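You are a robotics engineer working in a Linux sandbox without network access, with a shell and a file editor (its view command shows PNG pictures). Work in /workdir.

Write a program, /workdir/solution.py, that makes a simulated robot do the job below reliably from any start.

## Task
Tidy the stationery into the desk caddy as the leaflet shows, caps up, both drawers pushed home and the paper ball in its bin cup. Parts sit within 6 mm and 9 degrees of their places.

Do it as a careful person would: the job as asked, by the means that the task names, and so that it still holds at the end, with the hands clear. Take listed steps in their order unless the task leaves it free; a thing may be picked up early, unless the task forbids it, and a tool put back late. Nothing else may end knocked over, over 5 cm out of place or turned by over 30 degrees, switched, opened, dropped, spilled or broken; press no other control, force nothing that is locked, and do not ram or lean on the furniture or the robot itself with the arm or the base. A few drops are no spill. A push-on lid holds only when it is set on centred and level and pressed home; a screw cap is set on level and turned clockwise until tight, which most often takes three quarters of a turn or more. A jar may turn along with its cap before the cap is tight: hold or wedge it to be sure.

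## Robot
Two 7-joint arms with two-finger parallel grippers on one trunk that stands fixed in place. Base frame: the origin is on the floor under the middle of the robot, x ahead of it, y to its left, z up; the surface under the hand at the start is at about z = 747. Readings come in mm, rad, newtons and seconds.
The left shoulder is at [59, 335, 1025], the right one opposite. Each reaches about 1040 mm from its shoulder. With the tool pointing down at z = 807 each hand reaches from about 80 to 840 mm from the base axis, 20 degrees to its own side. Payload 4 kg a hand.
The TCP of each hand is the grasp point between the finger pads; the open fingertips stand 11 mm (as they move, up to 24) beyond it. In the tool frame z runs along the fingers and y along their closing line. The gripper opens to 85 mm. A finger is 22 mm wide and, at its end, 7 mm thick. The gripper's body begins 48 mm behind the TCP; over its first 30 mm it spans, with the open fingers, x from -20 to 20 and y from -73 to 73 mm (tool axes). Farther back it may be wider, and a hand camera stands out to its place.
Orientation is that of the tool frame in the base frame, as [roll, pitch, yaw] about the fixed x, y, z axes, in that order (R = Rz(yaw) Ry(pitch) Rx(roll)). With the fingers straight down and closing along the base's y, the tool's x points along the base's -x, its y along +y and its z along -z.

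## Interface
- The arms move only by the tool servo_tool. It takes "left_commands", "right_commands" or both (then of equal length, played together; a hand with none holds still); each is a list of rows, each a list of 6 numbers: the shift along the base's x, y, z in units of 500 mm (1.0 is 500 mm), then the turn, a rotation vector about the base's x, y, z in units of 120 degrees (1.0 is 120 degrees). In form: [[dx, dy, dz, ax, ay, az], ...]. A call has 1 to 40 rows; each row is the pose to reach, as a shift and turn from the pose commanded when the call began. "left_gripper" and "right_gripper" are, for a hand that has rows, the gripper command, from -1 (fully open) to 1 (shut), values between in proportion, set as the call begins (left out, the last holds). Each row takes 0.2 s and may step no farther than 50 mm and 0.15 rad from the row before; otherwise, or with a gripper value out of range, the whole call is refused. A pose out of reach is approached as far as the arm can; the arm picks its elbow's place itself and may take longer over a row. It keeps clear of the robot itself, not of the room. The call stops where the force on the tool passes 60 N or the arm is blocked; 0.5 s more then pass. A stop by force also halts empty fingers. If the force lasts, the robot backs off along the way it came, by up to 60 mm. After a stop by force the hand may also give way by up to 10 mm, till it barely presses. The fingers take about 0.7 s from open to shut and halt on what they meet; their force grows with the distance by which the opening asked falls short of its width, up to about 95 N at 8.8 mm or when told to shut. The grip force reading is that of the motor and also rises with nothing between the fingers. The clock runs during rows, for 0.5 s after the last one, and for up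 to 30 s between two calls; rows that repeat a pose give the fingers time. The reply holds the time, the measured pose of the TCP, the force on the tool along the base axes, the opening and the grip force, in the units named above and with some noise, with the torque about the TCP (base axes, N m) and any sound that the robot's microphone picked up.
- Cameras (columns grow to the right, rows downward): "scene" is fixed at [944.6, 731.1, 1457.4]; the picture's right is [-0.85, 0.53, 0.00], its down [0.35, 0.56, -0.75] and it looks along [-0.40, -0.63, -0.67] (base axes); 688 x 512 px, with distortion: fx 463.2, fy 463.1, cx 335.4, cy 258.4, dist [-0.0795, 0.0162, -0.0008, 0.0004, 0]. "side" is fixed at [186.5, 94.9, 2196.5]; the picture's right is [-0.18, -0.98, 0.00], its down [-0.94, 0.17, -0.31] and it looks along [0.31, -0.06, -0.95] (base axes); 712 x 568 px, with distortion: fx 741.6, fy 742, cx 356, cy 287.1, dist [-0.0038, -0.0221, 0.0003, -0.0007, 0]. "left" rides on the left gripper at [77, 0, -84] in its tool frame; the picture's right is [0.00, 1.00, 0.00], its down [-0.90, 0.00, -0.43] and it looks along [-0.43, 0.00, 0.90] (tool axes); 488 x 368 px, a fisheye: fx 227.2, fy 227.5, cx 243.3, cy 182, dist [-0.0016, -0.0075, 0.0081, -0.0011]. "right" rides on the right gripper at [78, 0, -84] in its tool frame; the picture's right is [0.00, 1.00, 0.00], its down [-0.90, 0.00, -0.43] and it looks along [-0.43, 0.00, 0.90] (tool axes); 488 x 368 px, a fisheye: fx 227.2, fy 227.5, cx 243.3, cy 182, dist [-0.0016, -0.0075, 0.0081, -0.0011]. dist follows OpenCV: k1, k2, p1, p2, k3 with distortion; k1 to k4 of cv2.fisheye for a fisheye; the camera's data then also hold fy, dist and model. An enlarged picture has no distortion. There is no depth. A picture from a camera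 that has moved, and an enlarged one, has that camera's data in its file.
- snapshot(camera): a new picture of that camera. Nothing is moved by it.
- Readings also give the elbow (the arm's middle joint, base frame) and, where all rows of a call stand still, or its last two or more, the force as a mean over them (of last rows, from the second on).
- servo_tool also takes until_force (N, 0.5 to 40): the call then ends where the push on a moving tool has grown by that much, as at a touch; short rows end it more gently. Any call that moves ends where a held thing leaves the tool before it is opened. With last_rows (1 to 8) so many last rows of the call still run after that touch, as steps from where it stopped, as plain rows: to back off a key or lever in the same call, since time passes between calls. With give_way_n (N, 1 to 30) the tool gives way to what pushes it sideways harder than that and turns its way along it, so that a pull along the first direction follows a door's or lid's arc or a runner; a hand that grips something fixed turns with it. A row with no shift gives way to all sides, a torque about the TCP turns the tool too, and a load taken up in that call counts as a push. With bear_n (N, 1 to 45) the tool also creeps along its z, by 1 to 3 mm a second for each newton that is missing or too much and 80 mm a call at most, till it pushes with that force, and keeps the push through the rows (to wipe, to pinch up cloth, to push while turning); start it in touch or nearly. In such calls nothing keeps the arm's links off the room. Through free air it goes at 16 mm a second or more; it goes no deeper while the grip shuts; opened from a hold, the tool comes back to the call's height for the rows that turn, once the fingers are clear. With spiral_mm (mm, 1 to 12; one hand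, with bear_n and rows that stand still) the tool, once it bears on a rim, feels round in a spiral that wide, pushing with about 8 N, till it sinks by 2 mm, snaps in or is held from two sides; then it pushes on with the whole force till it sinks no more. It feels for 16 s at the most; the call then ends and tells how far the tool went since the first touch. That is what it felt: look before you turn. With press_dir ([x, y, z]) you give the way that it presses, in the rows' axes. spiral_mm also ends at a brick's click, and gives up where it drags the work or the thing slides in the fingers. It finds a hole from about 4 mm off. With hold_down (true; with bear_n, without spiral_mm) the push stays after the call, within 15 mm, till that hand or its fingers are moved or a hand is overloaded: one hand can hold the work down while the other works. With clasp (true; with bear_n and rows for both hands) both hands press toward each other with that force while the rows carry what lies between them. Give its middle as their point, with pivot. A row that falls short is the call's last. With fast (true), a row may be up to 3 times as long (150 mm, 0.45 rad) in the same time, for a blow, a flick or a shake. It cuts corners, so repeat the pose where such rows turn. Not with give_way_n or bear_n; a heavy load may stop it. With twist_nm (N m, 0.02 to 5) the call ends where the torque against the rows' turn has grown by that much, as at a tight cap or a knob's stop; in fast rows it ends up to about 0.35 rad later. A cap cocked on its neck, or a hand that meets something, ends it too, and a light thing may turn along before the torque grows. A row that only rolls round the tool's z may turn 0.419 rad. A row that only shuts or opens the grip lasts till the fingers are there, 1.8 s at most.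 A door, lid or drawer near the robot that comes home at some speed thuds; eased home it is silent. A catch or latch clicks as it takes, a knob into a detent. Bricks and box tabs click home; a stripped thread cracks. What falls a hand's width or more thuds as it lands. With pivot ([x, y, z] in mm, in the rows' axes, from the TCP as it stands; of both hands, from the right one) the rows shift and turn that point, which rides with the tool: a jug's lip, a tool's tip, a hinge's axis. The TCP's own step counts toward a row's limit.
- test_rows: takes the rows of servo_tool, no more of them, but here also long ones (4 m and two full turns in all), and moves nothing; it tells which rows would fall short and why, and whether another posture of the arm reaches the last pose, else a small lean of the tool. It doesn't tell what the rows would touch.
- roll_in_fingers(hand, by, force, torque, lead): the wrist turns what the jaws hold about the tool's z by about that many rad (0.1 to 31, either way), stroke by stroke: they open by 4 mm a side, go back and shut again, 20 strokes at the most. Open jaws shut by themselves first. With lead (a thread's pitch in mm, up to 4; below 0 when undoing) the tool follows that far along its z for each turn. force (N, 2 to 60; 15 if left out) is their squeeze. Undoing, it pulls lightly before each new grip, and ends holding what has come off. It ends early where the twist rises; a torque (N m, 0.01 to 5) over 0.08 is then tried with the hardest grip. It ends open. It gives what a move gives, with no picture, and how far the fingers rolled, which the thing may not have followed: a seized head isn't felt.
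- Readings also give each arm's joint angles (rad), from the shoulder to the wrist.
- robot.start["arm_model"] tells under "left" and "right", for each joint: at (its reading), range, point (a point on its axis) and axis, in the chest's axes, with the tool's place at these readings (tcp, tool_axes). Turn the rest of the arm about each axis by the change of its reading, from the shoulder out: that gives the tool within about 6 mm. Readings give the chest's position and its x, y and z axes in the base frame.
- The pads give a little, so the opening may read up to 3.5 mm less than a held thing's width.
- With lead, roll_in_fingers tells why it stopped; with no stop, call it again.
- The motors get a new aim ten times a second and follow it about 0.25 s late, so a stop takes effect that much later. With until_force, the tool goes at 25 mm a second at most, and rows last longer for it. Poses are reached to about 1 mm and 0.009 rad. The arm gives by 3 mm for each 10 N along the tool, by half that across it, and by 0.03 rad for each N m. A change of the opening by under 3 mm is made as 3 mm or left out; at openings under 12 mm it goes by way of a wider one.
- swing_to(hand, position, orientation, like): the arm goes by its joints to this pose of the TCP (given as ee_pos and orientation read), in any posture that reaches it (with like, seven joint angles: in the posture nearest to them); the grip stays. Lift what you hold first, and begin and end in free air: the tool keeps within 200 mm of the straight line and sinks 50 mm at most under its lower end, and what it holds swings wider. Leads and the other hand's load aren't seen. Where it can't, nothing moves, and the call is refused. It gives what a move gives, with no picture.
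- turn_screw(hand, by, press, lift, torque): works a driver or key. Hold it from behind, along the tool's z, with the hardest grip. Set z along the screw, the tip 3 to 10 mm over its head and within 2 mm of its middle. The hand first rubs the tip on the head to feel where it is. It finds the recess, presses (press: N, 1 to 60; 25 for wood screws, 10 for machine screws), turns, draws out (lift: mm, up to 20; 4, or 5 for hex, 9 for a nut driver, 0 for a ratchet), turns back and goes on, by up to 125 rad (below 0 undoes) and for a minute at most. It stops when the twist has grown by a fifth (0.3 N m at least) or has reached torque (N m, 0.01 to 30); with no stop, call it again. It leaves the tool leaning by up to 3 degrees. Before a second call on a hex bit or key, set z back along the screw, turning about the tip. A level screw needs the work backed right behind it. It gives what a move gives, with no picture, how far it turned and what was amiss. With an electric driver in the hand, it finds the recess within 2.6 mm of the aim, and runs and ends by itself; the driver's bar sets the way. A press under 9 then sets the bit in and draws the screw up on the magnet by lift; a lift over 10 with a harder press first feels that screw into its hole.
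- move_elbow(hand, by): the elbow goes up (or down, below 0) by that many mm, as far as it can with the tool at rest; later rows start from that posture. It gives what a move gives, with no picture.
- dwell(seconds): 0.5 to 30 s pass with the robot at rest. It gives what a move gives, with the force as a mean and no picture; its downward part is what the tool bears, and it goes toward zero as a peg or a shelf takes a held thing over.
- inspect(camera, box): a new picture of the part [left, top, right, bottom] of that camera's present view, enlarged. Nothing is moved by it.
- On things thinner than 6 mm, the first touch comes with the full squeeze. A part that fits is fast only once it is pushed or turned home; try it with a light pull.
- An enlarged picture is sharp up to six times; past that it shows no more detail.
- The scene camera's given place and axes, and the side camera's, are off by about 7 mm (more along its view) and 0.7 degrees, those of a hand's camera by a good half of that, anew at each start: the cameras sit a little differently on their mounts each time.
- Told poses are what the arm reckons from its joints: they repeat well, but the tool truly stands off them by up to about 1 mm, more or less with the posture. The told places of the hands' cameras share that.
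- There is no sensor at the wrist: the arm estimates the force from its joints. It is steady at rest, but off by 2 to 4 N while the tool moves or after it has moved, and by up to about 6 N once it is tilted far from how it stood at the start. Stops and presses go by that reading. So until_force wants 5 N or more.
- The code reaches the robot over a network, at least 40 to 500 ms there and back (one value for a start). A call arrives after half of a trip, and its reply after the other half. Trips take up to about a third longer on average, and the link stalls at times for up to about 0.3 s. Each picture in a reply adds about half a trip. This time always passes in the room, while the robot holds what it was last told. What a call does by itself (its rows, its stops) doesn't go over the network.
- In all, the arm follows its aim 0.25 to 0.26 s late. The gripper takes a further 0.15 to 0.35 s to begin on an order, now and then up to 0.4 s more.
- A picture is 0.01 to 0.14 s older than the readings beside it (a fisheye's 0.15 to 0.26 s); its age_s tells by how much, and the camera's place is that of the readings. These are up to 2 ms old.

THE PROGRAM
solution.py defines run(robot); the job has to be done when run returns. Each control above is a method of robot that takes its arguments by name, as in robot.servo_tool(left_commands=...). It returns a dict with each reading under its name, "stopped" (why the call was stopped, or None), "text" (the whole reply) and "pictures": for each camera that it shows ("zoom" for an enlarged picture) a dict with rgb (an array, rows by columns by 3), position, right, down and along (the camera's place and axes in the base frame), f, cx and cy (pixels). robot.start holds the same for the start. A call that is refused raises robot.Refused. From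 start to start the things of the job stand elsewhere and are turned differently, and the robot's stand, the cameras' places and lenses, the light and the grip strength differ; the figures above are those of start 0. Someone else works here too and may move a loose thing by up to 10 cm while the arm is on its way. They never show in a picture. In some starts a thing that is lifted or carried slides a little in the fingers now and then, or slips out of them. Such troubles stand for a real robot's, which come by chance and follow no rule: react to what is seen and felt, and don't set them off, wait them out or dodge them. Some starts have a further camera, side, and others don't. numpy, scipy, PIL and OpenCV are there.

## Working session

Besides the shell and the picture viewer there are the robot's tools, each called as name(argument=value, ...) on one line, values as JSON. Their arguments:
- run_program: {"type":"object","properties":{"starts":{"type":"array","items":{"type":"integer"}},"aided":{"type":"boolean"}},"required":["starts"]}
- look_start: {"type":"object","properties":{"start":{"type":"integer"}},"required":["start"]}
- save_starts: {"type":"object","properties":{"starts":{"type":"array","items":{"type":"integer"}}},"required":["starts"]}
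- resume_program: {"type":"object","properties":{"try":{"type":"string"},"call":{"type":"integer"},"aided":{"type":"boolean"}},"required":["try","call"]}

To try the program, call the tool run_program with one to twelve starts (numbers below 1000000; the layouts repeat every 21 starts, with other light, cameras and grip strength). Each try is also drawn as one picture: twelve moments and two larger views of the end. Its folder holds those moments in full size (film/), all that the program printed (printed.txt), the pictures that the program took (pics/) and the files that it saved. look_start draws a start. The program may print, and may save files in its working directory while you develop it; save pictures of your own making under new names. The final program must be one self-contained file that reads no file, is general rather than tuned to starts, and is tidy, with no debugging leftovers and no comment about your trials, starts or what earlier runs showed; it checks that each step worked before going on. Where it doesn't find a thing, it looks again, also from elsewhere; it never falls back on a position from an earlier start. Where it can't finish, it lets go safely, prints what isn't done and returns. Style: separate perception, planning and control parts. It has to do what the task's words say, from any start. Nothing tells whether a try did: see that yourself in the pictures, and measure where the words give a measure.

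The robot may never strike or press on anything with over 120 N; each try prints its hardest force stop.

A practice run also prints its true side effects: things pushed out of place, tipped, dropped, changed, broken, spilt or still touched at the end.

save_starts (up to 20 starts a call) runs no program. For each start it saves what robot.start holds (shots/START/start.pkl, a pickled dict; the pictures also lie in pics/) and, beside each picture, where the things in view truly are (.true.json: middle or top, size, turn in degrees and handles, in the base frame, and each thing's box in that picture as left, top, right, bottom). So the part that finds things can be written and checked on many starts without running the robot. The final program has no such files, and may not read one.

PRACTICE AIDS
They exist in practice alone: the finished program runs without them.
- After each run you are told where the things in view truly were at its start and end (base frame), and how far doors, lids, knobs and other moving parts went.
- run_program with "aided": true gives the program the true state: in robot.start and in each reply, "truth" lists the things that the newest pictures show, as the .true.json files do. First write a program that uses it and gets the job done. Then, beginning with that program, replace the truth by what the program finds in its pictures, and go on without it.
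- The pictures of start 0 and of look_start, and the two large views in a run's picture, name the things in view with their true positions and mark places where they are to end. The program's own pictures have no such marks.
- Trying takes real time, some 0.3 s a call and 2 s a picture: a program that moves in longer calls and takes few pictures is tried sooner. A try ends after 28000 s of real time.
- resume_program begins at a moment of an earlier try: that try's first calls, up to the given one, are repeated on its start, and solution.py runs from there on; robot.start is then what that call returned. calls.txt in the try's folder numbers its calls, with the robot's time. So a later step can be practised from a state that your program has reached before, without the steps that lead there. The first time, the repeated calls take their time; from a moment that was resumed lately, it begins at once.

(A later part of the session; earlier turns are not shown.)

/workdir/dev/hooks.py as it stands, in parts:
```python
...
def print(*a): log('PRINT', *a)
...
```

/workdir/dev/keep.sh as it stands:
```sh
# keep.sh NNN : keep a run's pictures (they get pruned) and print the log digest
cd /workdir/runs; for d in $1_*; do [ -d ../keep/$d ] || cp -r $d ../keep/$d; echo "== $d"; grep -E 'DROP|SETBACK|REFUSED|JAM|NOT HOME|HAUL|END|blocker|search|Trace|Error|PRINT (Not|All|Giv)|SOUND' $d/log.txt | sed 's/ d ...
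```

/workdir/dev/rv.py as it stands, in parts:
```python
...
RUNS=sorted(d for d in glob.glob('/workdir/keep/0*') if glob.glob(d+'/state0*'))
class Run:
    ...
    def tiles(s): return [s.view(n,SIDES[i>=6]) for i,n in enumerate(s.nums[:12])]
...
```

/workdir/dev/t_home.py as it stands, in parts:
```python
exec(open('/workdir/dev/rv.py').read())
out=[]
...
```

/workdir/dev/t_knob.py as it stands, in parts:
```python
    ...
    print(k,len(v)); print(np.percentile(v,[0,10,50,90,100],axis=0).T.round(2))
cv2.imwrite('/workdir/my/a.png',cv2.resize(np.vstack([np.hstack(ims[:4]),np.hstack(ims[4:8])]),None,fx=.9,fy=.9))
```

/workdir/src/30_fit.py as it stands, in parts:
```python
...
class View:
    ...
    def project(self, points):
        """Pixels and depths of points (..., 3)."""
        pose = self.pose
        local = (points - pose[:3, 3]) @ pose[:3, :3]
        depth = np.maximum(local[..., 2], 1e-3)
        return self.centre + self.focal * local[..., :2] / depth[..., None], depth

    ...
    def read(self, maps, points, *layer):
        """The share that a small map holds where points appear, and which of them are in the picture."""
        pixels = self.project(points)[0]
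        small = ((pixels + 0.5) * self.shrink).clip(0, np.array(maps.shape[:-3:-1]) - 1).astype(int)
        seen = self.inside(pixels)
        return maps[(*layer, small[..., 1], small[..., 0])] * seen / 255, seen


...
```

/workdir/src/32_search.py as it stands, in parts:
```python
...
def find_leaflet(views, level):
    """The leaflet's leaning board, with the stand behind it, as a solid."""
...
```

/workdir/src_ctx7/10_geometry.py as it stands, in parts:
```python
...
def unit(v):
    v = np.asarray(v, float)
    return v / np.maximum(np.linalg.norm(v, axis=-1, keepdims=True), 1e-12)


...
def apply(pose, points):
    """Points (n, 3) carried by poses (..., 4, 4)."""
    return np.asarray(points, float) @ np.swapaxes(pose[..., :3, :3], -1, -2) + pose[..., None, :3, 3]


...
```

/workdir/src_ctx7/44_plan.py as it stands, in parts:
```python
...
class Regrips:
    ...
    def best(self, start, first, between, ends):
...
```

run_program(starts=[109,111,112,113,114,116], aided=false)

```text
start 109: the program ran to its end; ended at 1757 s after 1085 calls; force stops 0; side effects: none; picture: runs/036_start109/film.png
truly, at the start (base frame, mm): desk caddy middle [706.0, -232.0, 798.0], turned -105.0 degrees; pocket punch middle [513.0, -242.0, 767.0], turned 30.0 degrees; pocket stapler middle [663.0, 41.0, 764.0], turned -154.0 degrees; memo block middle [662.0, -542.0, 786.0], turned 80.0 degrees; paste stick middle [549.0, -406.0, 796.0], turned -88.0 degrees; correction fluid middle [751.0, -418.0, 785.0], turned -14.0 degrees; board marker middle [467.0, -485.0, 759.0], turned -104.0 degrees; board marker middle [582.0, -606.0, 759.0], turned 72.0 degrees; sticky tape middle [837.0, 145.0, 757.0], turned -1.0 degrees; staple box middle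 [768.0, 60.0, 759.0], turned 111.0 degrees; clip drawer middle [569.0, -136.0, 767.0], turned 87.0 degrees; clip drawer middle [488.0, -377.0, 767.0], turned 172.0 degrees; paper ball middle [637.0, -416.0, 766.0], turned -78.0 degrees
truly, at the end (base frame, mm): desk caddy middle [706.0, -231.0, 798.0], turned -106.0 degrees; pocket punch middle [777.0, -150.0, 805.0], turned 138.0 degrees; pocket stapler middle [744.0, -124.0, 802.0], turned 138.0 degrees; memo block middle [758.0, -217.0, 792.0], turned -106.0 degrees; paste stick middle [743.0, -271.0, 802.0], turned -67.0 degrees; correction fluid middle [696.0, -109.0, 791.0], turned -1.0 degrees; board marker middle [654.0, -250.0, 818.0], turned -94.0 degrees; board marker middle [698.0, -260.0, 818.0], turned 176.0 degrees; sticky tape middle [704.0, -159.0, 801.0], turned -57.0 degrees; staple box middle [689.0, -214.0, 803.0], turned 75.0 degrees; clip drawer middle [697.0, -155.0, 772.0], turned -106.0 degrees; clip drawer middle [681.0, -212.0, 772.0], turned -106.0 degrees; paper ball middle [695.0, -322.0, 770.0], turned -80.0 degrees
truly, parts that move: end desk cable flap turns from 0 (shut) to 95 (open) degrees: -0 at the start, -0 to -0 on the way, -0 at the end

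start 111: the program ran to its end; ended at 1643 s after 1126 calls; force stops 0; side effects: none; picture: runs/036_start111/film.png
truly, at the start (base frame, mm): desk caddy middle [694.0, -152.0, 805.0], turned 93.0 degrees; pocket punch middle [458.0, 88.0, 775.0], turned -175.0 degrees; pocket stapler middle [681.0, 190.0, 773.0], turned 96.0 degrees; memo block middle [757.0, -419.0, 794.0], turned -46.0 degrees; paste stick middle [814.0, -138.0, 804.0], turned -130.0 degrees; correction fluid middle [567.0, 280.0, 793.0], turned 125.0 degrees; board marker middle [481.0, -338.0, 768.0], turned -121.0 degrees; board marker middle [630.0, -482.0, 768.0], turned 79.0 degrees; sticky tape middle [724.0, 54.0, 766.0], turned 28.0 degrees; staple box middle [586.0, 409.0, 768.0], turned -5.0 degrees; clip drawer middle [619.0, 47.0, 775.0], turned 100.0 degrees; clip drawer middle [552.0, -85.0, 775.0], turned -152.0 degrees; paper ball middle [578.0, -208.0, 774.0], turned -101.0 degrees; desk caddy leaflet middle [860.0, 279.0, 885.0], turned -84.0 degrees
truly, at the end (base frame, mm): desk caddy middle [692.0, -152.0, 805.0], turned 92.0 degrees; pocket punch middle [650.0, -249.0, 812.0], turned -34.0 degrees; pocket stapler middle [688.0, -264.0, 810.0], turned -34.0 degrees; memo block middle [647.0, -180.0, 799.0], turned 92.0 degrees; paste stick middle [646.0, -127.0, 810.0], turned -54.0 degrees; correction fluid middle [737.0, -263.0, 799.0], turned 142.0 degrees; board marker middle [733.0, -120.0, 826.0], turned -46.0 degrees; board marker middle [690.0, -122.0, 826.0], turned -33.0 degrees; sticky tape middle [715.0, -219.0, 809.0], turned 83.0 degrees; staple box middle [713.0, -163.0, 811.0], turned -88.0 degrees; clip drawer middle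 [722.0, -221.0, 781.0], turned 92.0 degrees; clip drawer middle [720.0, -163.0, 781.0], turned 92.0 degrees; paper ball middle [668.0, -57.0, 778.0], turned -108.0 degrees
truly, parts that move: end desk cable flap turns from 0 (shut) to 95 (open) degrees: -0 at the start, -0 to -0 on the way, -0 at the end

start 112: the program ran to its end; ended at 1536 s after 1070 calls; force stops 0; side effects: none; picture: runs/036_start112/film.png
truly, at the start (base frame, mm): desk caddy middle [655.0, -27.0, 790.0], turned -84.0 degrees; pocket punch middle [590.0, 467.0, 759.0], turned 127.0 degrees; pocket stapler middle [430.0, 311.0, 757.0], turned -146.0 degrees; memo block middle [689.0, -228.0, 778.0], turned 117.0 degrees; paste stick middle [777.0, -392.0, 788.0], turned 116.0 degrees; correction fluid middle [817.0, -21.0, 778.0], turned -6.0 degrees; board marker middle [552.0, -306.0, 752.0], turned -102.0 degrees; board marker middle [595.0, -377.0, 752.0], turned 100.0 degrees; sticky tape middle [722.0, 198.0, 750.0], turned -37.0 degrees; staple box middle [652.0, 317.0, 752.0], turned 159.0 degrees; clip drawer middle [607.0, 176.0, 759.0], turned -84.0 degrees; clip drawer middle [481.0, -116.0, 759.0], turned -142.0 degrees; paper ball middle [506.0, -218.0, 758.0], turned -82.0 degrees; desk caddy leaflet middle [900.0, 274.0, 870.0], turned -83.0 degrees
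truly, at the end (base frame, mm): desk caddy middle [656.0, -25.0, 790.0], turned -85.0 degrees; pocket punch middle [692.0, 75.0, 797.0], turned 150.0 degrees; pocket stapler middle [654.0, 89.0, 794.0], turned 150.0 degrees; memo block middle [699.0, 5.0, 784.0], turned -85.0 degrees; paste stick middle [704.0, -49.0, 794.0], turned -171.0 degrees; correction fluid middle [604.0, 83.0, 783.0], turned 72.0 degrees; board marker middle [615.0, -60.0, 810.0], turned -74.0 degrees; board marker middle [657.0, -55.0, 810.0], turned -134.0 degrees; sticky tape middle [630.0, 41.0, 793.0], turned -57.0 degrees; staple box middle [635.0, -15.0, 795.0], turned 94.0 degrees; clip drawer middle [622.0, 42.0, 765.0], turned -85.0 degrees; clip drawer middle [627.0, -16.0, 765.0], turned -85.0 degrees; paper ball middle [677.0, -115.0, 762.0], turned -114.0 degrees
truly, parts that move: end desk cable flap turns from 0 (shut) to 95 (open) degrees: -0 at the start, -0 to -0 on the way, -0 at the end

start 113: the program ran to its end; ended at 1814 s after 1074 calls; force stops 0; side effects: none; picture: runs/036_start113/film.png
truly, at the start (base frame, mm): desk caddy middle [651.0, 31.0, 795.0], turned 17.0 degrees; pocket punch middle [744.0, 348.0, 763.0], turned 93.0 degrees; pocket stapler middle [676.0, 241.0, 760.0], turned 109.0 degrees; memo block middle [465.0, -140.0, 783.0], turned 132.0 degrees; paste stick middle [680.0, -119.0, 794.0], turned -22.0 degrees; correction fluid middle [788.0, 179.0, 782.0], turned -76.0 degrees; board marker middle [591.0, -207.0, 754.0], turned -89.0 degrees; board marker middle [617.0, -298.0, 754.0], turned 96.0 degrees; sticky tape middle [680.0, 477.0, 753.0], turned 134.0 degrees; staple box middle [482.0,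 378.0, 755.0], turned 38.0 degrees; clip drawer middle [567.0, 226.0, 762.0], turned -156.0 degrees; clip drawer middle [810.0, -156.0, 762.0], turned -64.0 degrees; paper ball middle [585.0, -133.0, 761.0], turned -77.0 degrees
truly, at the end (base frame, mm): desk caddy middle [651.0, 31.0, 795.0], turned 17.0 degrees; pocket punch middle [539.0, 47.0, 802.0], turned -134.0 degrees; pocket stapler middle [533.0, 5.0, 799.0], turned -134.0 degrees; memo block middle [610.0, 69.0, 789.0], turned -163.0 degrees; paste stick middle [666.0, 86.0, 799.0], turned -154.0 degrees; correction fluid middle [550.0, -47.0, 788.0], turned -81.0 degrees; board marker middle [695.0, -3.0, 816.0], turned -46.0 degrees; board marker middle [681.0, 41.0, 816.0], turned -76.0 degrees; sticky tape middle [589.0, -11.0, 798.0], turned 121.0 degrees; staple box middle [645.0, 6.0, 800.0], turned 17.0 degrees; clip drawer middle [588.0, -20.0, 768.0], turned 17.0 degrees; clip drawer middle [647.0, -1.0, 768.0], turned 17.0 degrees; paper ball middle [733.0, 83.0, 766.0], turned -60.0 degrees
truly, parts that move: end desk cable flap turns from 0 (shut) to 95 (open) degrees: -0 at the start, -0 to -0 on the way, -0 at the end

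start 114: the program ran to its end; ended at 1788 s after 1163 calls; force stops 0; side effects: none; picture: runs/036_start114/film.png
truly, at the start (base frame, mm): desk caddy middle [625.0, -93.0, 799.0], turned 16.0 degrees; pocket punch middle [680.0, 227.0, 767.0], turned -4.0 degrees; pocket stapler middle [457.0, 324.0, 764.0], turned -140.0 degrees; memo block middle [878.0, -176.0, 787.0], turned -43.0 degrees; paste stick middle [773.0, -252.0, 798.0], turned 44.0 degrees; correction fluid middle [733.0, 93.0, 786.0], turned -1.0 degrees; board marker middle [686.0, -340.0, 759.0], turned -96.0 degrees; board marker middle [653.0, -443.0, 759.0], turned 115.0 degrees; sticky tape middle [676.0, 360.0, 757.0], turned 88.0 degrees; staple box middle [432.0, 198.0, 759.0], turned -53.0 degrees; clip drawer middle [622.0, 74.0, 767.0], turned -62.0 degrees; clip drawer middle [883.0, -477.0, 767.0], turned -51.0 degrees; paper ball middle [571.0, -272.0, 766.0], turned -90.0 degrees
truly, at the end (base frame, mm): desk caddy middle [625.0, -93.0, 799.0], turned 16.0 degrees; pocket punch middle [515.0, -73.0, 807.0], turned -110.0 degrees; pocket stapler middle [508.0, -116.0, 804.0], turned -110.0 degrees; memo block middle [585.0, -54.0, 793.0], turned 15.0 degrees; paste stick middle [640.0, -38.0, 804.0], turned 68.0 degrees; correction fluid middle [523.0, -168.0, 792.0], turned -14.0 degrees; board marker middle [668.0, -128.0, 820.0], turned -49.0 degrees; board marker middle [657.0, -82.0, 820.0], turned -170.0 degrees; sticky tape middle [562.0, -134.0, 803.0], turned 74.0 degrees; staple box middle [619.0, -117.0, 805.0], turned -164.0 degrees; clip drawer middle [563.0, -141.0, 773.0], turned 16.0 degrees; clip drawer middle [622.0, -125.0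, 773.0], turned 16.0 degrees; paper ball middle [712.0, -57.0, 769.0], turned -122.0 degrees
truly, parts that move: end desk cable flap turns from 0 (shut) to 95 (open) degrees: -0 at the start, -0 to -0 on the way, -0 at the end

start 116: the program ran to its end; ended at 1499 s after 1019 calls; force stops 0; side effects: none; picture: runs/036_start116/film.png
truly, at the start (base frame, mm): desk caddy middle [543.0, 69.0, 806.0], turned -4.0 degrees; pocket punch middle [625.0, 465.0, 774.0], turned 104.0 degrees; pocket stapler middle [498.0, 388.0, 771.0], turned -40.0 degrees; memo block middle [759.0, -387.0, 794.0], turned 106.0 degrees; paste stick middle [758.0, -231.0, 805.0], turned 147.0 degrees; correction fluid middle [739.0, 166.0, 793.0], turned 92.0 degrees; board marker middle [583.0, -228.0, 766.0], turned -89.0 degrees; board marker middle [423.0, -296.0, 766.0], turned 94.0 degrees; sticky tape middle [462.0, 215.0, 765.0], turned -131.0 degrees; staple box middle [704.0, 345.0, 766.0], turned 140.0 degrees; clip drawer middle [598.0, 309.0, 774.0], turned -177.0 degrees; clip drawer middle [472.0, -111.0, 774.0], turned -152.0 degrees; paper ball middle [651.0, -134.0, 773.0], turned -117.0 degrees
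truly, at the end (base frame, mm): desk caddy middle [542.0, 69.0, 806.0], turned -4.0 degrees; pocket punch middle [444.0, 123.0, 814.0], turned -148.0 degrees; pocket stapler middle [425.0, 86.0, 811.0], turned -148.0 degrees; memo block middle [518.0, 119.0, 800.0], turned 176.0 degrees; paste stick middle [576.0, 115.0, 811.0], turned 150.0 degrees; correction fluid middle [422.0, 34.0, 799.0], turned 153.0 degrees; board marker middle [571.0, 23.0, 827.0], turned -53.0 degrees; board marker middle [574.0, 66.0, 827.0], turned -53.0 degrees; sticky tape middle [470.0, 53.0, 810.0], turned 177.0 degrees; staple box middle [529.0, 49.0, 812.0], turned -4.0 degrees; clip drawer middle [467.0, 45.0, 780.0], turned -4.0 degrees; clip drawer middle [528.0, 41.0, 780.0], turned -5.0 degrees; paper ball middle [627.0, 88.0, 777.0], turned -102.0 degrees
truly, parts that move: end desk cable flap turns from 0 (shut) to 95 (open) degrees: -0 at the start, -0 to -0 on the way, -0 at the end
```

```bash
cd /workdir; sh dev/keep.sh 036 14
```

```text
== 036_start109
 147    288 SETBACK grey drawer the grey drawer isn't where it was 
 163    314 search  grey drawer [((0.65), ([566., -67., 766.]), 0), ((0.47), ([566., -67., 766.]), 0), ((0.31), ([549., -68., 766.]), 0)] 
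 163    314 search  grey drawer [((0.63), ([567., -68., 763.]), 180), ((0.5), ([565., -74., 777.]), 90), ((0.45), ([567., -68., 763.]), 180)] 
 163    314 search  grey drawer [((0.69), ([566., -69., 765.]), 7), ((0.6), ([566., -66., 769.]), 177), ((0.4), ([565., -66., 792.]), 67)] 
 163    314 search  grey drawer [((0.39), ([ 654., -169.,  827.]), 94), ((0.38), ([ 654., -169.,  827.]), 94), ((0.28), ([ 667., -170.,  830.]), 87)] 
 163    314 search  grey drawer [((0.44), ([ 658., -168.,  818.]), 94), ((0.3), ([ 690., -157.,  811.]), 179), ((0.3), ([ 692., -157.,  811.]), 5)] 
 163    314 search  grey drawer [((0.26), ([ 632., -174.,  784.]), 85), ((0.2), ([ 695., -112.,  799.]), 91), ((0.18), ([ 644., -132.,  783.]), 88)] 
 263    493 blocker punch 
 288    546 REFUSED it found no way there; nothing moved left [346.642545289958, 83.91128748447477, 1433.3442340861272] [-1.19 -0.47 -1.64  0.71  0.4 
 290    549 REFUSED it found no way there; nothing moved left [346.642545289958, 83.91128748447477, 1433.3442340861272] [-1.19 -0.47 -1.64  0.71  0.4 
1083   1757 PRINT All parts are in the caddy.
1083   1757 END 452 MB rt 1724 cpu 209
== 036_start111
 203    330 blocker paste stick 
 410    640    SOUND heard thud
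 413    643 SETBACK tape the tape slipped out of the fingers 
 418    647 search  tape [((0.81), ([735., 115., 766.]), 0)] 
 542    816 JAM  0.1 
 784   1139 SETBACK stapler the stapler slipped out of the fingers 
 795   1151 search  stapler [((0.51), ([728., 168., 773.]), 0), ((0.49), ([731., 175., 773.]), 0), ((0.37), ([720., 177., 773.]), 0)] 
 795   1151 search  stapler [((0.57), ([729., 172., 769.]), 90), ((0.42), ([731., 175., 772.]), 180), ((0.42), ([731., 174., 769.]), 90)] 
 795   1151 search  stapler [((0.57), ([729., 172., 769.]), 94), ((0.53), ([730., 172., 776.]), 152), ((0.5), ([729., 171., 784.]), 27)] 
 795   1151 search  stapler [] 
 795   1151 search  stapler [] 
 795   1151 search  stapler [] 
1126   1643 PRINT All parts are in the caddy.
1126   1643 END 458 MB rt 1623 cpu 164
== 036_start112
 372    577 SETBACK tape the fingers didn't close on the tape as they should 
 385    592 search  tape [((0.87), ([766., 151., 751.]), 0)] 
 522    789 JAM  -1.7 
1070   1536 PRINT All parts are in the caddy.
1070   1536 END 400 MB rt 1548 cpu 140
== 036_start113
 126    264 blocker paper ball 
 264    525 blocker paste stick 
 508    916 REFUSED it found no way there; nothing moved left [565.3263774642276, 97.39183342495016, 922.8646426631215] [-0.34  0.67 -0.49  2.    1.64
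 907   1545 REFUSED it found no way there; nothing moved right [669.2697974715127, -212.13208509652566, 863.6355550341282] [-0.18  0.7  -0.47  1.94 -0
1072   1814 PRINT All parts are in the caddy.
1072   1814 END 402 MB rt 1805 cpu 142
== 036_start114
 137    265 blocker paper ball 
 352    586 SETBACK staple box the staple box isn't where it was 
 364    601 search  staple box [((0.73), ([470., 256., 761.]), 0)] 
 459    744 SETBACK tape the tape slipped out of the fingers 
 465    749 search  tape [] 
 465    749 search  tape [] 
 465    749 search  tape [((0.93), ([ 563., -137.,  802.]), 158), ((0.71), ([ 562., -135.,  810.]), 21), ((0.27), ([ 561., -131.,  821.]), 177)] 
 577    936 SETBACK memo block the memo block slipped out of the fingers 
 588    952 search  memo block [((0.83), ([574., 157., 787.]), 0), ((0.41), ([562., 150., 787.]), 0)] 
 966   1480 SETBACK orange marker the orange marker slipped out of the fingers 
 970   1481 search  orange marker [((0.44), ([ 664., -447.,  758.]), 90), ((0.37), ([ 606., -471.,  759.]), 90), ((0.27), ([ 628., -466.,  759.]), 90)
 970   1481 search  orange marker [((0.15), ([ 672., -441.,  814.]), 0), ((0.09), ([ 645., -445.,  814.]), 0)] 
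 970   1481 search  orange marker [((0.61), ([ 612., -468.,  810.]), 156), ((0.27), ([ 662., -446.,  786.]), 113), ((0.25), ([ 620., -465.,  813.]), 1
 970   1481 search  orange marker [] 
== 036_start116
 170    328 blocker black drawer 
 796   1186 SETBACK paper ball the fingers didn't close on the paper ball as they should 
1019   1499 PRINT All parts are in the caddy.
1019   1499 END 398 MB rt 1491 cpu 131
```

View /workdir/runs/036_start116/film.png

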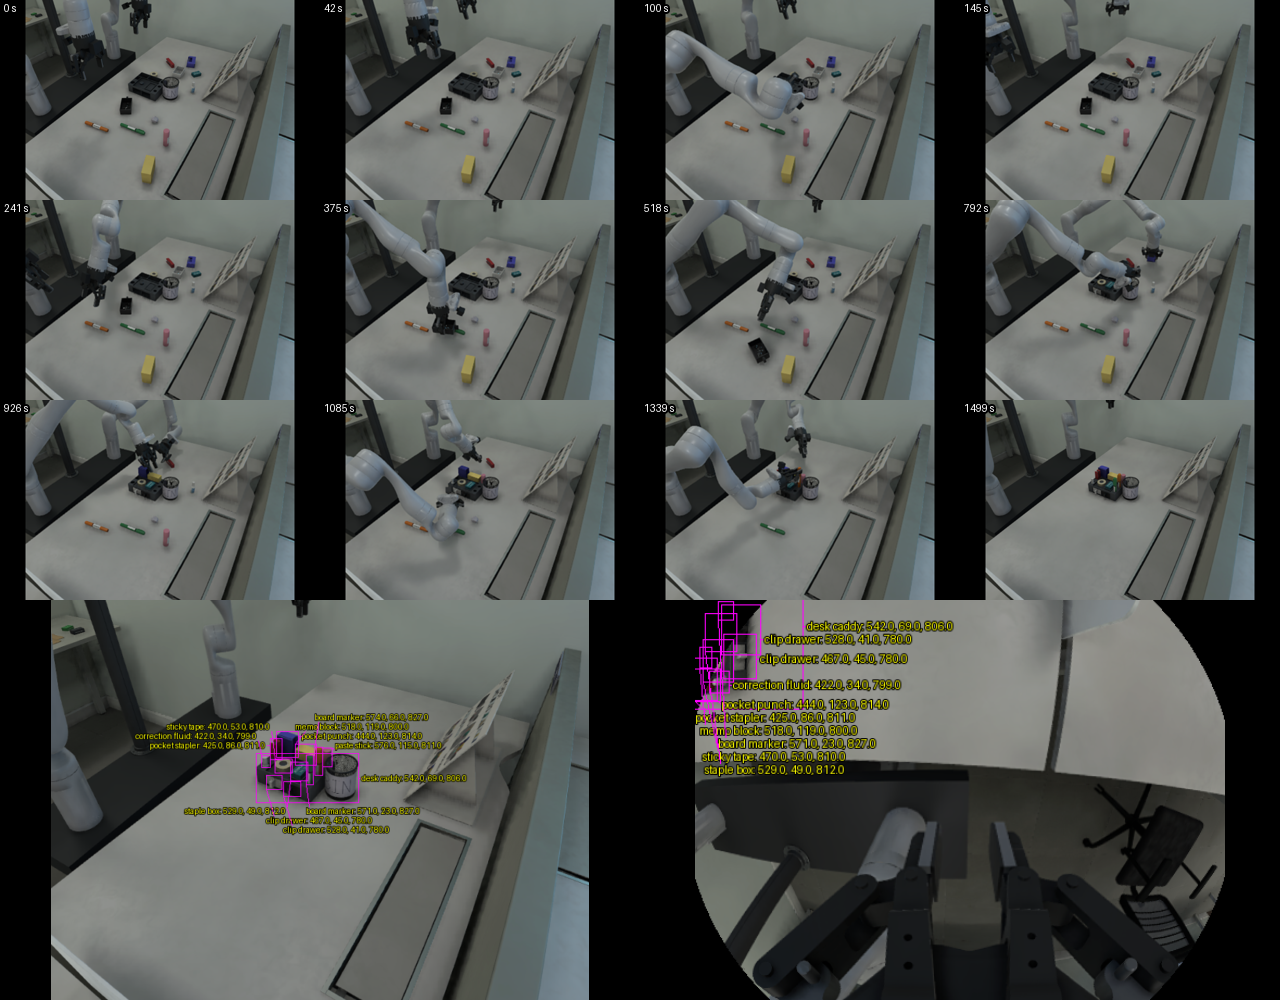

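```bash
cd /workdir && grep -B6 -A14 "didn't close" keep/036_start116/log.txt | grep -v swing | cut -c1-140 | head -24; awk '$1>=445 && $1<=480' keep/036_start114/log.txt | grep -v swing | cut -c1-150; cat > /tmp/l4.py <<'E'
exec(open('/workdir/dev/rv.py').read())
seen={}
for d in RUNS: seen[int(d.split('start')[1])%21]=d
ims=[]
for k in sorted(seen):
    r=Run(seen[k]); T=r.tiles(); L=find_leaflet(T,r.level)
    u,v=np.meshgrid(np.linspace(-225,225,300),np.linspace(160,-150,200)); P=apply(L.poses[0],np.c_[u.ravel(),v.ravel(),u.ravel()*0+88])
    im=np.zeros((200,300,3),np.float32); best=np.zeros((200,300))
    for t in T:
        px=t.project(P); px=(px[0] if isinstance(px,tuple) else px).reshape(200,300,-1)[...,:2].astype('f4'); n=t.image.shape[0]
        w=(np.minimum(px,n-px).min(-1)>3)*(unit(t.eye-P)@L.poses[0][:3,2]).reshape(200,300)
        m=w>best; im[m]=cv2.remap(t.image.astype('f4'),px[...,0],px[...,1],cv2.INTER_LINEAR)[m]; best[m]=w[m]
    im=(255*(im/np.percentile(im,97)).clip(0,1)).astype('u1')[:,:,::-1].copy(); cv2.putText(im,str(k),(2,14),0,0.5,(0,0,255),2); ims.append(im)
while len(ims)%4: ims.append(ims[0]*0)
cv2.imwrite('/workdir/my/a.png',np.vstack([np.hstack(ims[i:i+4]) for i in range(0,len(ims),4)])); print(sorted(seen))
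E
OMP_NUM_THREADS=1 python3 /tmp/l4.py
```

```text
 791   1178    line  r 1 [0. 0. 0.] [ 648.5 -135.4  789.5] F [0.2, -0.3, -2.3] w 22.3 27.9 24.5 
 792   1180 squeeze  paper ball -8.0 9 3.2 
 793   1182    line  r 1 [0. 0. 0.] [ 647.8 -135.7  789.6] F [0.2, -0.6, -2.4] w 24.4 23.1 21.5 
 794   1183 squeeze  paper ball -3.8 12 0.1 
 795   1184    line  r 1 [0. 0. 0.] [ 647.7 -135.8  789.7] F [0.1, -0.6, -2.4] w 43.7 0.1 43.5 
 796   1186    line  r 7 [-14.56  -4.49  53.29] [ 632.7 -140.3  842.4] F [-0.8, -1.1, -3.0] w 43.7 0.1  
 796   1186 SETBACK paper ball the fingers didn't close on the paper ball as they should 
 796   1186 PRINT Setback: the fingers didn't close on the paper ball as they should
 802   1194 examine paper ball True [(0.73)] 0 
 803   1194 glance caddy 0.81 0.6 0.1 
 804   1194 glance green marker 0.71 2.7 0.3 
 804   1194 plan paper ball 2.0 r15/w33@[ 649. -136.  787.] > r15/w33@[631.  80. 864.]out70 rt 1234
 805   1196    line  r 1 [0. 0. 0.] [ 628.8 -221.1  903.1] F [1.0, -0.8, -4.1] w 43.7 0.0 43.5 
 809   1203 glance paper ball 0.69 1.1 0.0 
 810   1207    line  r 14 [ 12.98   3.23 -53.44] [ 647.9 -135.8  787.3] F [1.2, -0.5, -1.9] w 43.7 0.1  
 811   1208    line  r 1 [0. 0. 0.] [ 647.7 -136.   788.1] F [1.2, -0.7, -0.7] w 25.3 2.1 27.5 
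 812   1209 squeeze  paper ball -8.0 6 3.0 
 813   1210    line  r 1 [0. 0. 0.] [ 647.7 -136.   788.1] F [1.6, -0.6, -0.3] w 25.5 2.4 24.5 
 446    719 glance tape 0.78 0.5 0.0 
 447    723    line  l 14 [ 14.16   0.01 -53.66] [681.7 360.2 777.1] F [-1.7, 1.7, 1.0] w 58.9 0.2  
 448    724    line  l 1 [0. 0. 0.] [681.9 360.  777.2] F [-1.7, 0.4, 1.0] w 48.7 15.9 46.7 
 449    726 squeeze  tape -0.0 2 17.3 
 450    727    line  l 5 [ 0.67  0.03 45.32] [682.  359.7 822.4] F [-1.1, 1.1, -0.6] w 48.7 17.7  
 452    728 held tape 0.72 [ 0.17 -0.28 -1.36  0.05 -0.98 -0.04] False 
 452    728 plan tape 0.4 l14/w49@[ 569. -132.  824.]out0 rt 762
 459    744    line  l 1 [0. 0. 0.] [ 569.  -132.1  860.9] F [-1.2, 0.8, 0.8] w 59.2 0.0 58.7 
 459    744 SETBACK tape the tape slipped out of the fingers 
 459    744 PRINT Setback: the tape slipped out of the fingers
 460    746    line  l 3 [-0.1  0.1 39.9] [ 569.3 -131.9  900.4] F [0.8, -0.9, -0.1] w 59.2 0.1  
 465    749 search  tape [] 
 465    749 search  tape [] 
 465    749 search  tape [((0.93), ([ 563., -137.,  802.]), 158), ((0.71), ([ 562., -135.,  810.]), 21), ((0.27), ([ 561., -131.,  821.]), 177)] 
 473    772 examine tape False [(0.72), (0.63), (0.25), (0.17), (0.13), (0.1)] 0 
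 478    780 examine tape True [(0.84)] 0 
 479    780 glance paper ball 0.79 6.3 0.0 
[0, 1, 2, 3, 4, 5, 6, 7, 8, 9, 10, 11, 12, 14, 15, 16, 17, 18, 19]
```

View /workdir/my/a.png

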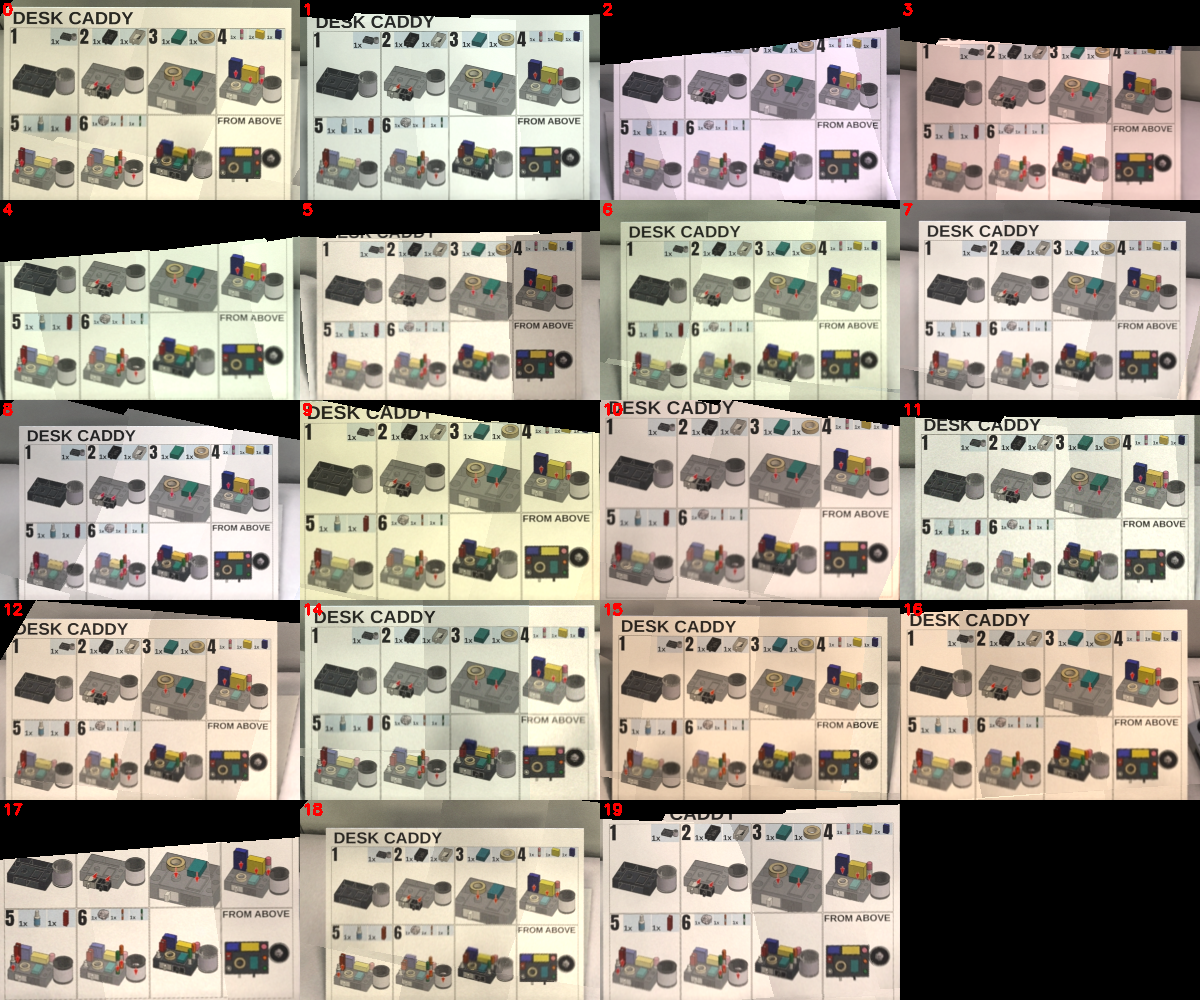

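```bash
cd /workdir && for d in keep/03[56]_*; do echo $d $(grep -h "squeeze  paper" $d/log.txt | awk '{print $(NF-1)":"$(NF-2)"/"$NF}') "| staple" $(grep -h "squeeze  staple box" $d/log.txt | awk '{print $(NF-1)":"$NF}'); done; awk '$1>=783 && $1<=791' keep/036_start116/log.txt | grep -v swing | cut -c1-150;  awk '$1>=813 && $1<=835' keep/036_start116/log.txt | cut -c1-150
```

```text
keep/035_start105 6:-4.179224784732611/7.1 | staple 0.5:0.6 0.8:2.8
keep/035_start106 6:-6.182948784684058/1.2 9:-8.182948784684058/2.7 12:-10.182948784684058/5.6 | staple 0.5:0.9 0.8:2.4
keep/035_start107 6:-4.459075911301657/2.6 9:-6.359075911301659/5.8 | staple 0.5:3.0
keep/035_start108 6:-4.117494635905576/2.8 9:-6.317494635905575/4.3 12:-7.817494635905575/7.3 | staple 0.5:1.6 0.8:1.3 1.1:1.8
keep/035_start109 | staple
keep/035_start110 6:-4.897873495915029/3.1 9:-7.49787349591503/8.1 6:-4.297873495915027/5.1 | staple 0.5:2.0 0.8:0.6 1.1:3.1
keep/036_start109 6:-4.8/2.4 9:-7.9/5.4 | staple 0.5:0.1 0.8:2.8
keep/036_start111 6:-5.1/4.5 9:-7.5/10.9 | staple 0.5:3.0
keep/036_start112 6:-5.2/2.9 9:-7.9/6.7 | staple 0.5:1.3 0.8:4.1
keep/036_start113 6:-3.8/9.8 6:-3.8/9.9 | staple 0.5:3.5
keep/036_start114 6:-5.7/2.0 9:-7.9/5.8 6:-6.0/3.3 9:-7.9/6.1 | staple 0.5:3.5
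keep/036_start116 6:-7.0/2.5 9:-8.0/3.2 12:-3.8/0.1 6:-8.0/3.0 9:-8.0/3.2 12:-11.4/11.0 | staple 0.5:2.7
 786   1169 glance paper ball 0.67 4.1 0.0 
 787   1173    line  r 13 [ 14.24   2.71 -49.69] [ 647.8 -135.3  789.3] F [0.5, -0.6, -1.3] w 43.2 0.1  
 788   1174    line  r 1 [0. 0. 0.] [ 647.9 -135.4  790.3] F [0.6, -0.5, -0.1] w 26.5 2.4 27.5 
 789   1175 squeeze  paper ball -7.0 6 2.5 
 790   1177    line  r 1 [0. 0. 0.] [ 648.  -135.3  789.4] F [-0.1, -1.1, -1.8] w 34.5 0.0 24.5 stopped in row 1 (right hand): the held thing left the
 791   1178    line  r 1 [0. 0. 0.] [ 648.5 -135.4  789.5] F [0.2, -0.3, -2.3] w 22.3 27.9 24.5 
 813   1210    line  r 1 [0. 0. 0.] [ 647.7 -136.   788.1] F [1.6, -0.6, -0.3] w 25.5 2.4 24.5 
 814   1211 squeeze  paper ball -8.0 9 3.2 
 815   1213    line  r 1 [0. 0. 0.] [ 647.6 -136.2  788.1] F [1.1, -1.0, 0.8] w 22.1 10.6 21.5 
 816   1214 squeeze  paper ball -11.4 12 11.0 
 817   1215    line  r 5 [-0.17 -0.25 45.91] [ 648.2 -136.3  833.7] F [0.4, -1.1, -2.2] w 22.1 11.2  
 819   1217 held paper ball 0.66 [0. 0. 0. 0. 0. 0.] False 
 819   1217 plan paper ball 1.4 r15/w33@[631.  81. 850.]out55 rt 1250
 820   1219    swing l [440.5 241.8 986.2] qerr 0.03 perr 0.3 0.0 
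 821   1222    swing l [421.6 380.9 988. ] qerr 0.01 perr 0.3 0.1 
 822   1224    swing l [ 359.6  492.  1035.8] qerr 0.07 perr 0.2 0.0 
 823   1227    swing l [ 259.9  560.3 1086.4] qerr 0.0 perr 0.5 0.2 
 824   1229    swing r [615.2  45.8 940.6] qerr 0.02 perr 0.4 11.0 
 825   1230    swing r [631.2  81.  902.6] qerr 0.02 perr 0.5 11.0 
 829   1234    swing l [406.  445.1 979. ] qerr 0.04 perr 0.3 0.0 
 830   1237    swing l [473.5 309.8 849.4] qerr 0.05 perr 0.4 0.1 
 831   1239    swing l [552.3 211.1 846.2] qerr 0.02 perr 0.6 0.1 
 834   1240 held paper ball 0.75 [0. 0. 0. 0. 0. 0.] 0.79 
 835   1242    line  r 3 [  1.27   0.43 -11.53] [632.3  81.4 890.6] F [0.0, -0.9, -0.8] w 22.1 10.5  
```

run_program(starts=[115,117,118,119,121,125], aided=true)

```text
start 115: the program ran to its end; ended at 1679 s after 965 calls; force stops 0; side effects: none; picture: runs/037_start115/film.png
truly, at the start (base frame, mm): desk caddy middle [730.0, -57.0, 807.0], turned 31.0 degrees; pocket punch middle [547.0, 263.0, 776.0], turned -10.0 degrees; pocket stapler middle [633.0, 459.0, 773.0], turned -72.0 degrees; memo block middle [865.0, -257.0, 795.0], turned -53.0 degrees; paste stick middle [552.0, -245.0, 806.0], turned 98.0 degrees; correction fluid middle [750.0, 190.0, 795.0], turned -24.0 degrees; board marker middle [680.0, -302.0, 768.0], turned -87.0 degrees; board marker middle [787.0, -351.0, 768.0], turned 101.0 degrees; sticky tape middle [483.0, 29.0, 766.0], turned 178.0 degrees; staple box middle [698.0, 293.0, 768.0], turned 100.0 degrees; clip drawer middle [635.0, 136.0, 776.0], turned -44.0 degrees; clip drawer middle [487.0, -163.0, 776.0], turned -6.0 degrees; paper ball middle [678.0, -239.0, 775.0], turned -48.0 degrees
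truly, at the end (base frame, mm): desk caddy middle [730.0, -57.0, 807.0], turned 31.0 degrees; pocket punch middle [617.0, -67.0, 815.0], turned -117.0 degrees; pocket stapler middle [623.0, -109.0, 812.0], turned -117.0 degrees; memo block middle [681.0, -30.0, 801.0], turned 31.0 degrees; paste stick middle [731.0, 0.0, 812.0], turned -179.0 degrees; correction fluid middle [650.0, -155.0, 801.0], turned -50.0 degrees; board marker middle [780.0, -80.0, 829.0], turned -64.0 degrees; board marker middle [756.0, -40.0, 829.0], turned -108.0 degrees; sticky tape middle [679.0, -112.0, 811.0], turned 155.0 degrees; staple box middle [730.0, -82.0, 813.0], turned 31.0 degrees; clip drawer middle [682.0, -119.0, 781.0], turned 30.0 degrees; clip drawer middle [734.0, -89.0, 781.0], turned 31.0 degrees; paper ball middle [798.0, -12.0, 778.0], turned 14.0 degrees
truly, parts that move: end desk cable flap turns from 0 (shut) to 95 (open) degrees: -0 at the start, -0 to -0 on the way, -0 at the end

start 117: the program ran to its end; ended at 1903 s after 1023 calls; force stops 0; side effects: none; picture: runs/037_start117/film.png
truly, at the start (base frame, mm): desk caddy middle [582.0, 106.0, 809.0], turned -79.0 degrees; pocket punch middle [664.0, 360.0, 777.0], turned 178.0 degrees; pocket stapler middle [562.0, 536.0, 774.0], turned -113.0 degrees; memo block middle [732.0, 137.0, 797.0], turned -5.0 degrees; paste stick middle [807.0, 4.0, 808.0], turned 170.0 degrees; correction fluid middle [653.0, 438.0, 796.0], turned -160.0 degrees; board marker middle [732.0, -129.0, 769.0], turned -52.0 degrees; board marker middle [655.0, -264.0, 769.0], turned 75.0 degrees; sticky tape middle [751.0, 246.0, 767.0], turned -42.0 degrees; staple box middle [375.0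, 374.0, 769.0], turned 118.0 degrees; clip drawer middle [496.0, 331.0, 777.0], turned 154.0 degrees; clip drawer middle [527.0, -123.0, 777.0], turned 135.0 degrees; paper ball middle [729.0, -21.0, 776.0], turned -92.0 degrees
truly, at the end (base frame, mm): desk caddy middle [583.0, 109.0, 809.0], turned -81.0 degrees; pocket punch middle [615.0, 218.0, 817.0], turned 137.0 degrees; pocket stapler middle [573.0, 230.0, 814.0], turned 137.0 degrees; memo block middle [627.0, 145.0, 803.0], turned -81.0 degrees; paste stick middle [636.0, 85.0, 814.0], turned 119.0 degrees; correction fluid middle [519.0, 221.0, 802.0], turned 70.0 degrees; board marker middle [542.0, 68.0, 831.0], turned -70.0 degrees; board marker middle [588.0, 77.0, 831.0], turned 170.0 degrees; sticky tape middle [550.0, 177.0, 813.0], turned -111.0 degrees; staple box middle [559.0, 118.0, 815.0], turned -81.0 degrees; clip drawer middle [541.0, 178.0, 783.0], turned -82.0 degrees; clip drawer middle [551.0, 117.0, 783.0], turned -81.0 degrees; paper ball middle [605.0, -1.0, 779.0], turned -17.0 degrees
truly, parts that move: end desk cable flap turns from 0 (shut) to 95 (open) degrees: 6.9 at the start, 6.9 to 6.9 on the way, 6.9 at the end

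start 118: the program ran to its end; ended at 1908 s after 1063 calls; force stops 0; side effects: none; picture: runs/037_start118/film.png
truly, at the start (base frame, mm): desk caddy middle [676.0, -26.0, 791.0], turned 96.0 degrees; pocket punch middle [563.0, 284.0, 760.0], turned 111.0 degrees; pocket stapler middle [586.0, 180.0, 757.0], turned 178.0 degrees; memo block middle [775.0, -235.0, 779.0], turned -122.0 degrees; paste stick middle [609.0, -234.0, 790.0], turned 55.0 degrees; correction fluid middle [560.0, -154.0, 779.0], turned 13.0 degrees; board marker middle [427.0, -211.0, 752.0], turned -113.0 degrees; board marker middle [667.0, -392.0, 752.0], turned 111.0 degrees; sticky tape middle [669.0, 337.0, 750.0], turned 76.0 degrees; staple box middle [539.0, 413.0, 752.0], turned -106.0 degrees; clip drawer middle [369.0, 208.0, 759.0], turned -124.0 degrees; clip drawer middle [503.0, 46.0, 759.0], turned 80.0 degrees; paper ball middle [547.0, -270.0, 758.0], turned -102.0 degrees; desk caddy leaflet middle [855.0, 295.0, 873.0], turned -89.0 degrees
truly, at the end (base frame, mm): desk caddy middle [673.0, -26.0, 791.0], turned 95.0 degrees; pocket punch middle [634.0, -131.0, 799.0], turned -30.0 degrees; pocket stapler middle [674.0, -145.0, 796.0], turned -30.0 degrees; memo block middle [628.0, -58.0, 785.0], turned -85.0 degrees; paste stick middle [624.0, -1.0, 796.0], turned 120.0 degrees; correction fluid middle [727.0, -140.0, 785.0], turned 62.0 degrees; board marker middle [714.0, 10.0, 812.0], turned -43.0 degrees; board marker middle [670.0, 5.0, 812.0], turned -59.0 degrees; sticky tape middle [700.0, -95.0, 795.0], turned 24.0 degrees; staple box middle [696.0, -37.0, 797.0], turned 95.0 degrees; clip drawer middle [709.0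, -96.0, 765.0], turned 95.0 degrees; clip drawer middle [703.0, -36.0, 765.0], turned 95.0 degrees; paper ball middle [646.0, 51.0, 762.0], turned -94.0 degrees
truly, parts that move: end desk cable flap turns from 0 (shut) to 95 (open) degrees: -0 at the start, -0 to -0 on the way, -0 at the end

start 119: the program ran to its end; ended at 1672 s after 1039 calls; force stops 0; side effects: none; picture: runs/037_start119/film.png
truly, at the start (base frame, mm): desk caddy middle [624.0, -186.0, 792.0], turned -87.0 degrees; pocket punch middle [560.0, 108.0, 760.0], turned 170.0 degrees; pocket stapler middle [359.0, 285.0, 757.0], turned -135.0 degrees; memo block middle [674.0, -588.0, 780.0], turned -19.0 degrees; paste stick middle [560.0, -579.0, 791.0], turned -177.0 degrees; correction fluid middle [653.0, 57.0, 779.0], turned 144.0 degrees; board marker middle [437.0, -336.0, 752.0], turned -81.0 degrees; board marker middle [672.0, -406.0, 752.0], turned 84.0 degrees; sticky tape middle [754.0, -238.0, 750.0], turned -11.0 degrees; staple box middle [541.0, 17.0, 752.0], turned 25.0 degrees; clip drawer middle [619.0, 288.0, 760.0], turned -60.0 degrees; clip drawer middle [444.0, -94.0, 760.0], turned 170.0 degrees; paper ball middle [427.0, -273.0, 759.0], turned -67.0 degrees; desk caddy leaflet middle [840.0, 121.0, 880.0], turned -90.0 degrees
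truly, at the end (base frame, mm): desk caddy middle [625.0, -185.0, 792.0], turned -87.0 degrees; pocket punch middle [669.0, -81.0, 800.0], turned 162.0 degrees; pocket stapler middle [628.0, -65.0, 797.0], turned 162.0 degrees; memo block middle [673.0, -154.0, 786.0], turned 93.0 degrees; paste stick middle [675.0, -213.0, 797.0], turned -175.0 degrees; correction fluid middle [574.0, -68.0, 785.0], turned 78.0 degrees; board marker middle [580.0, -221.0, 814.0], turned -75.0 degrees; board marker middle [626.0, -217.0, 814.0], turned 179.0 degrees; sticky tape middle [599.0, -115.0, 796.0], turned 111.0 degrees; staple box middle [603.0, -174.0, 798.0], turned 93.0 degrees; clip drawer middle [591.0, -113.0, 766.0], turned -87.0 degrees; clip drawer middle [595.0, -175.0, 766.0], turned -87.0 degrees; paper ball middle [630.0, -270.0, 762.0], turned 97.0 degrees
truly, parts that move: end desk cable flap turns from 0 (shut) to 95 (open) degrees: -0 at the start, -0 to -0 on the way, -0 at the end

start 121: the program ran to its end; ended at 1702 s after 1129 calls; force stops 0; side effects: none; picture: runs/037_start121/film.png
truly, at the start (base frame, mm): desk caddy middle [770.0, -100.0, 803.0], turned -163.0 degrees; pocket punch middle [431.0, 232.0, 772.0], turned -90.0 degrees; pocket stapler middle [712.0, 290.0, 769.0], turned 130.0 degrees; memo block middle [433.0, -13.0, 791.0], turned 125.0 degrees; paste stick middle [756.0, -278.0, 801.0], turned -102.0 degrees; correction fluid middle [580.0, -64.0, 790.0], turned -111.0 degrees; board marker middle [524.0, -346.0, 764.0], turned -96.0 degrees; board marker middle [636.0, -410.0, 764.0], turned 84.0 degrees; sticky tape middle [684.0, 446.0, 762.0], turned -7.0 degrees; staple box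 middle [532.0, 323.0, 764.0], turned -99.0 degrees; clip drawer middle [593.0, 133.0, 771.0], turned 20.0 degrees; clip drawer middle [542.0, -158.0, 771.0], turned -59.0 degrees; paper ball middle [677.0, -283.0, 770.0], turned -113.0 degrees
truly, at the end (base frame, mm): desk caddy middle [631.0, -183.0, 802.0], turned -164.0 degrees; pocket punch middle [737.0, -201.0, 810.0], turned 44.0 degrees; pocket stapler middle [744.0, -160.0, 807.0], turned 44.0 degrees; memo block middle [670.0, -220.0, 796.0], turned 15.0 degrees; paste stick middle [617.0, -235.0, 807.0], turned -131.0 degrees; correction fluid middle [730.0, -110.0, 796.0], turned -53.0 degrees; board marker middle [587.0, -148.0, 823.0], turned -153.0 degrees; board marker middle [600.0, -190.0, 823.0], turned -153.0 degrees; sticky tape middle [693.0, -144.0, 806.0], turned -55.0 degrees; staple box middle [637.0, -159.0, 808.0], turned -164.0 degrees; clip drawer middle [693.0, -136.0, 777.0], turned -164.0 degrees; clip drawer middle [635.0, -151.0, 777.0], turned -164.0 degrees; paper ball middle [564.0, -240.0, 774.0], turned 52.0 degrees
truly, parts that move: end desk cable flap turns from 0 (shut) to 95 (open) degrees: -0 at the start, -0 to -0 on the way, -0 at the end

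start 125: the program ran to its end; ended at 1988 s after 1091 calls; force stops 0; side effects: none; picture: runs/037_start125/film.png
truly, at the start (base frame, mm): desk caddy middle [792.0, -90.0, 804.0], turned 168.0 degrees; pocket punch middle [612.0, 294.0, 772.0], turned 93.0 degrees; pocket stapler middle [706.0, 408.0, 769.0], turned -106.0 degrees; memo block middle [744.0, -352.0, 791.0], turned 110.0 degrees; paste stick middle [647.0, -254.0, 802.0], turned 123.0 degrees; correction fluid middle [608.0, 188.0, 791.0], turned -56.0 degrees; board marker middle [459.0, -283.0, 764.0], turned -83.0 degrees; board marker middle [599.0, -374.0, 764.0], turned 117.0 degrees; sticky tape middle [535.0, 437.0, 762.0], turned -115.0 degrees; staple box middle [705.0, 296.0, 764.0], turned -105.0 degrees; clip drawer middle [705.0, 115.0, 772.0], turned -52.0 degrees; clip drawer middle [531.0, -42.0, 772.0], turned -121.0 degrees; paper ball middle [520.0, -159.0, 771.0], turned -107.0 degrees
truly, at the end (base frame, mm): desk caddy middle [663.0, -234.0, 803.0], turned -169.0 degrees; pocket punch middle [768.0, -262.0, 810.0], turned 83.0 degrees; pocket stapler middle [778.0, -221.0, 808.0], turned 83.0 degrees; memo block middle [698.0, -275.0, 797.0], turned -169.0 degrees; paste stick middle [643.0, -285.0, 808.0], turned -114.0 degrees; correction fluid middle [769.0, -170.0, 797.0], turned -87.0 degrees; board marker middle [623.0, -196.0, 824.0], turned -158.0 degrees; board marker middle [631.0, -239.0, 824.0], turned -158.0 degrees; sticky tape middle [727.0, -200.0, 807.0], turned 140.0 degrees; staple box middle [670.0, -211.0, 809.0], turned -169.0 degrees; clip drawer middle [728.0, -192.0, 778.0], turned -169.0 degrees; clip drawer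 middle [670.0, -203.0, 778.0], turned -169.0 degrees; paper ball middle [562.0, -279.0, 775.0], turned -51.0 degrees
truly, parts that move: end desk cable flap turns from 0 (shut) to 95 (open) degrees: -0 at the start, -0 to -0 on the way, -0 at the end
```

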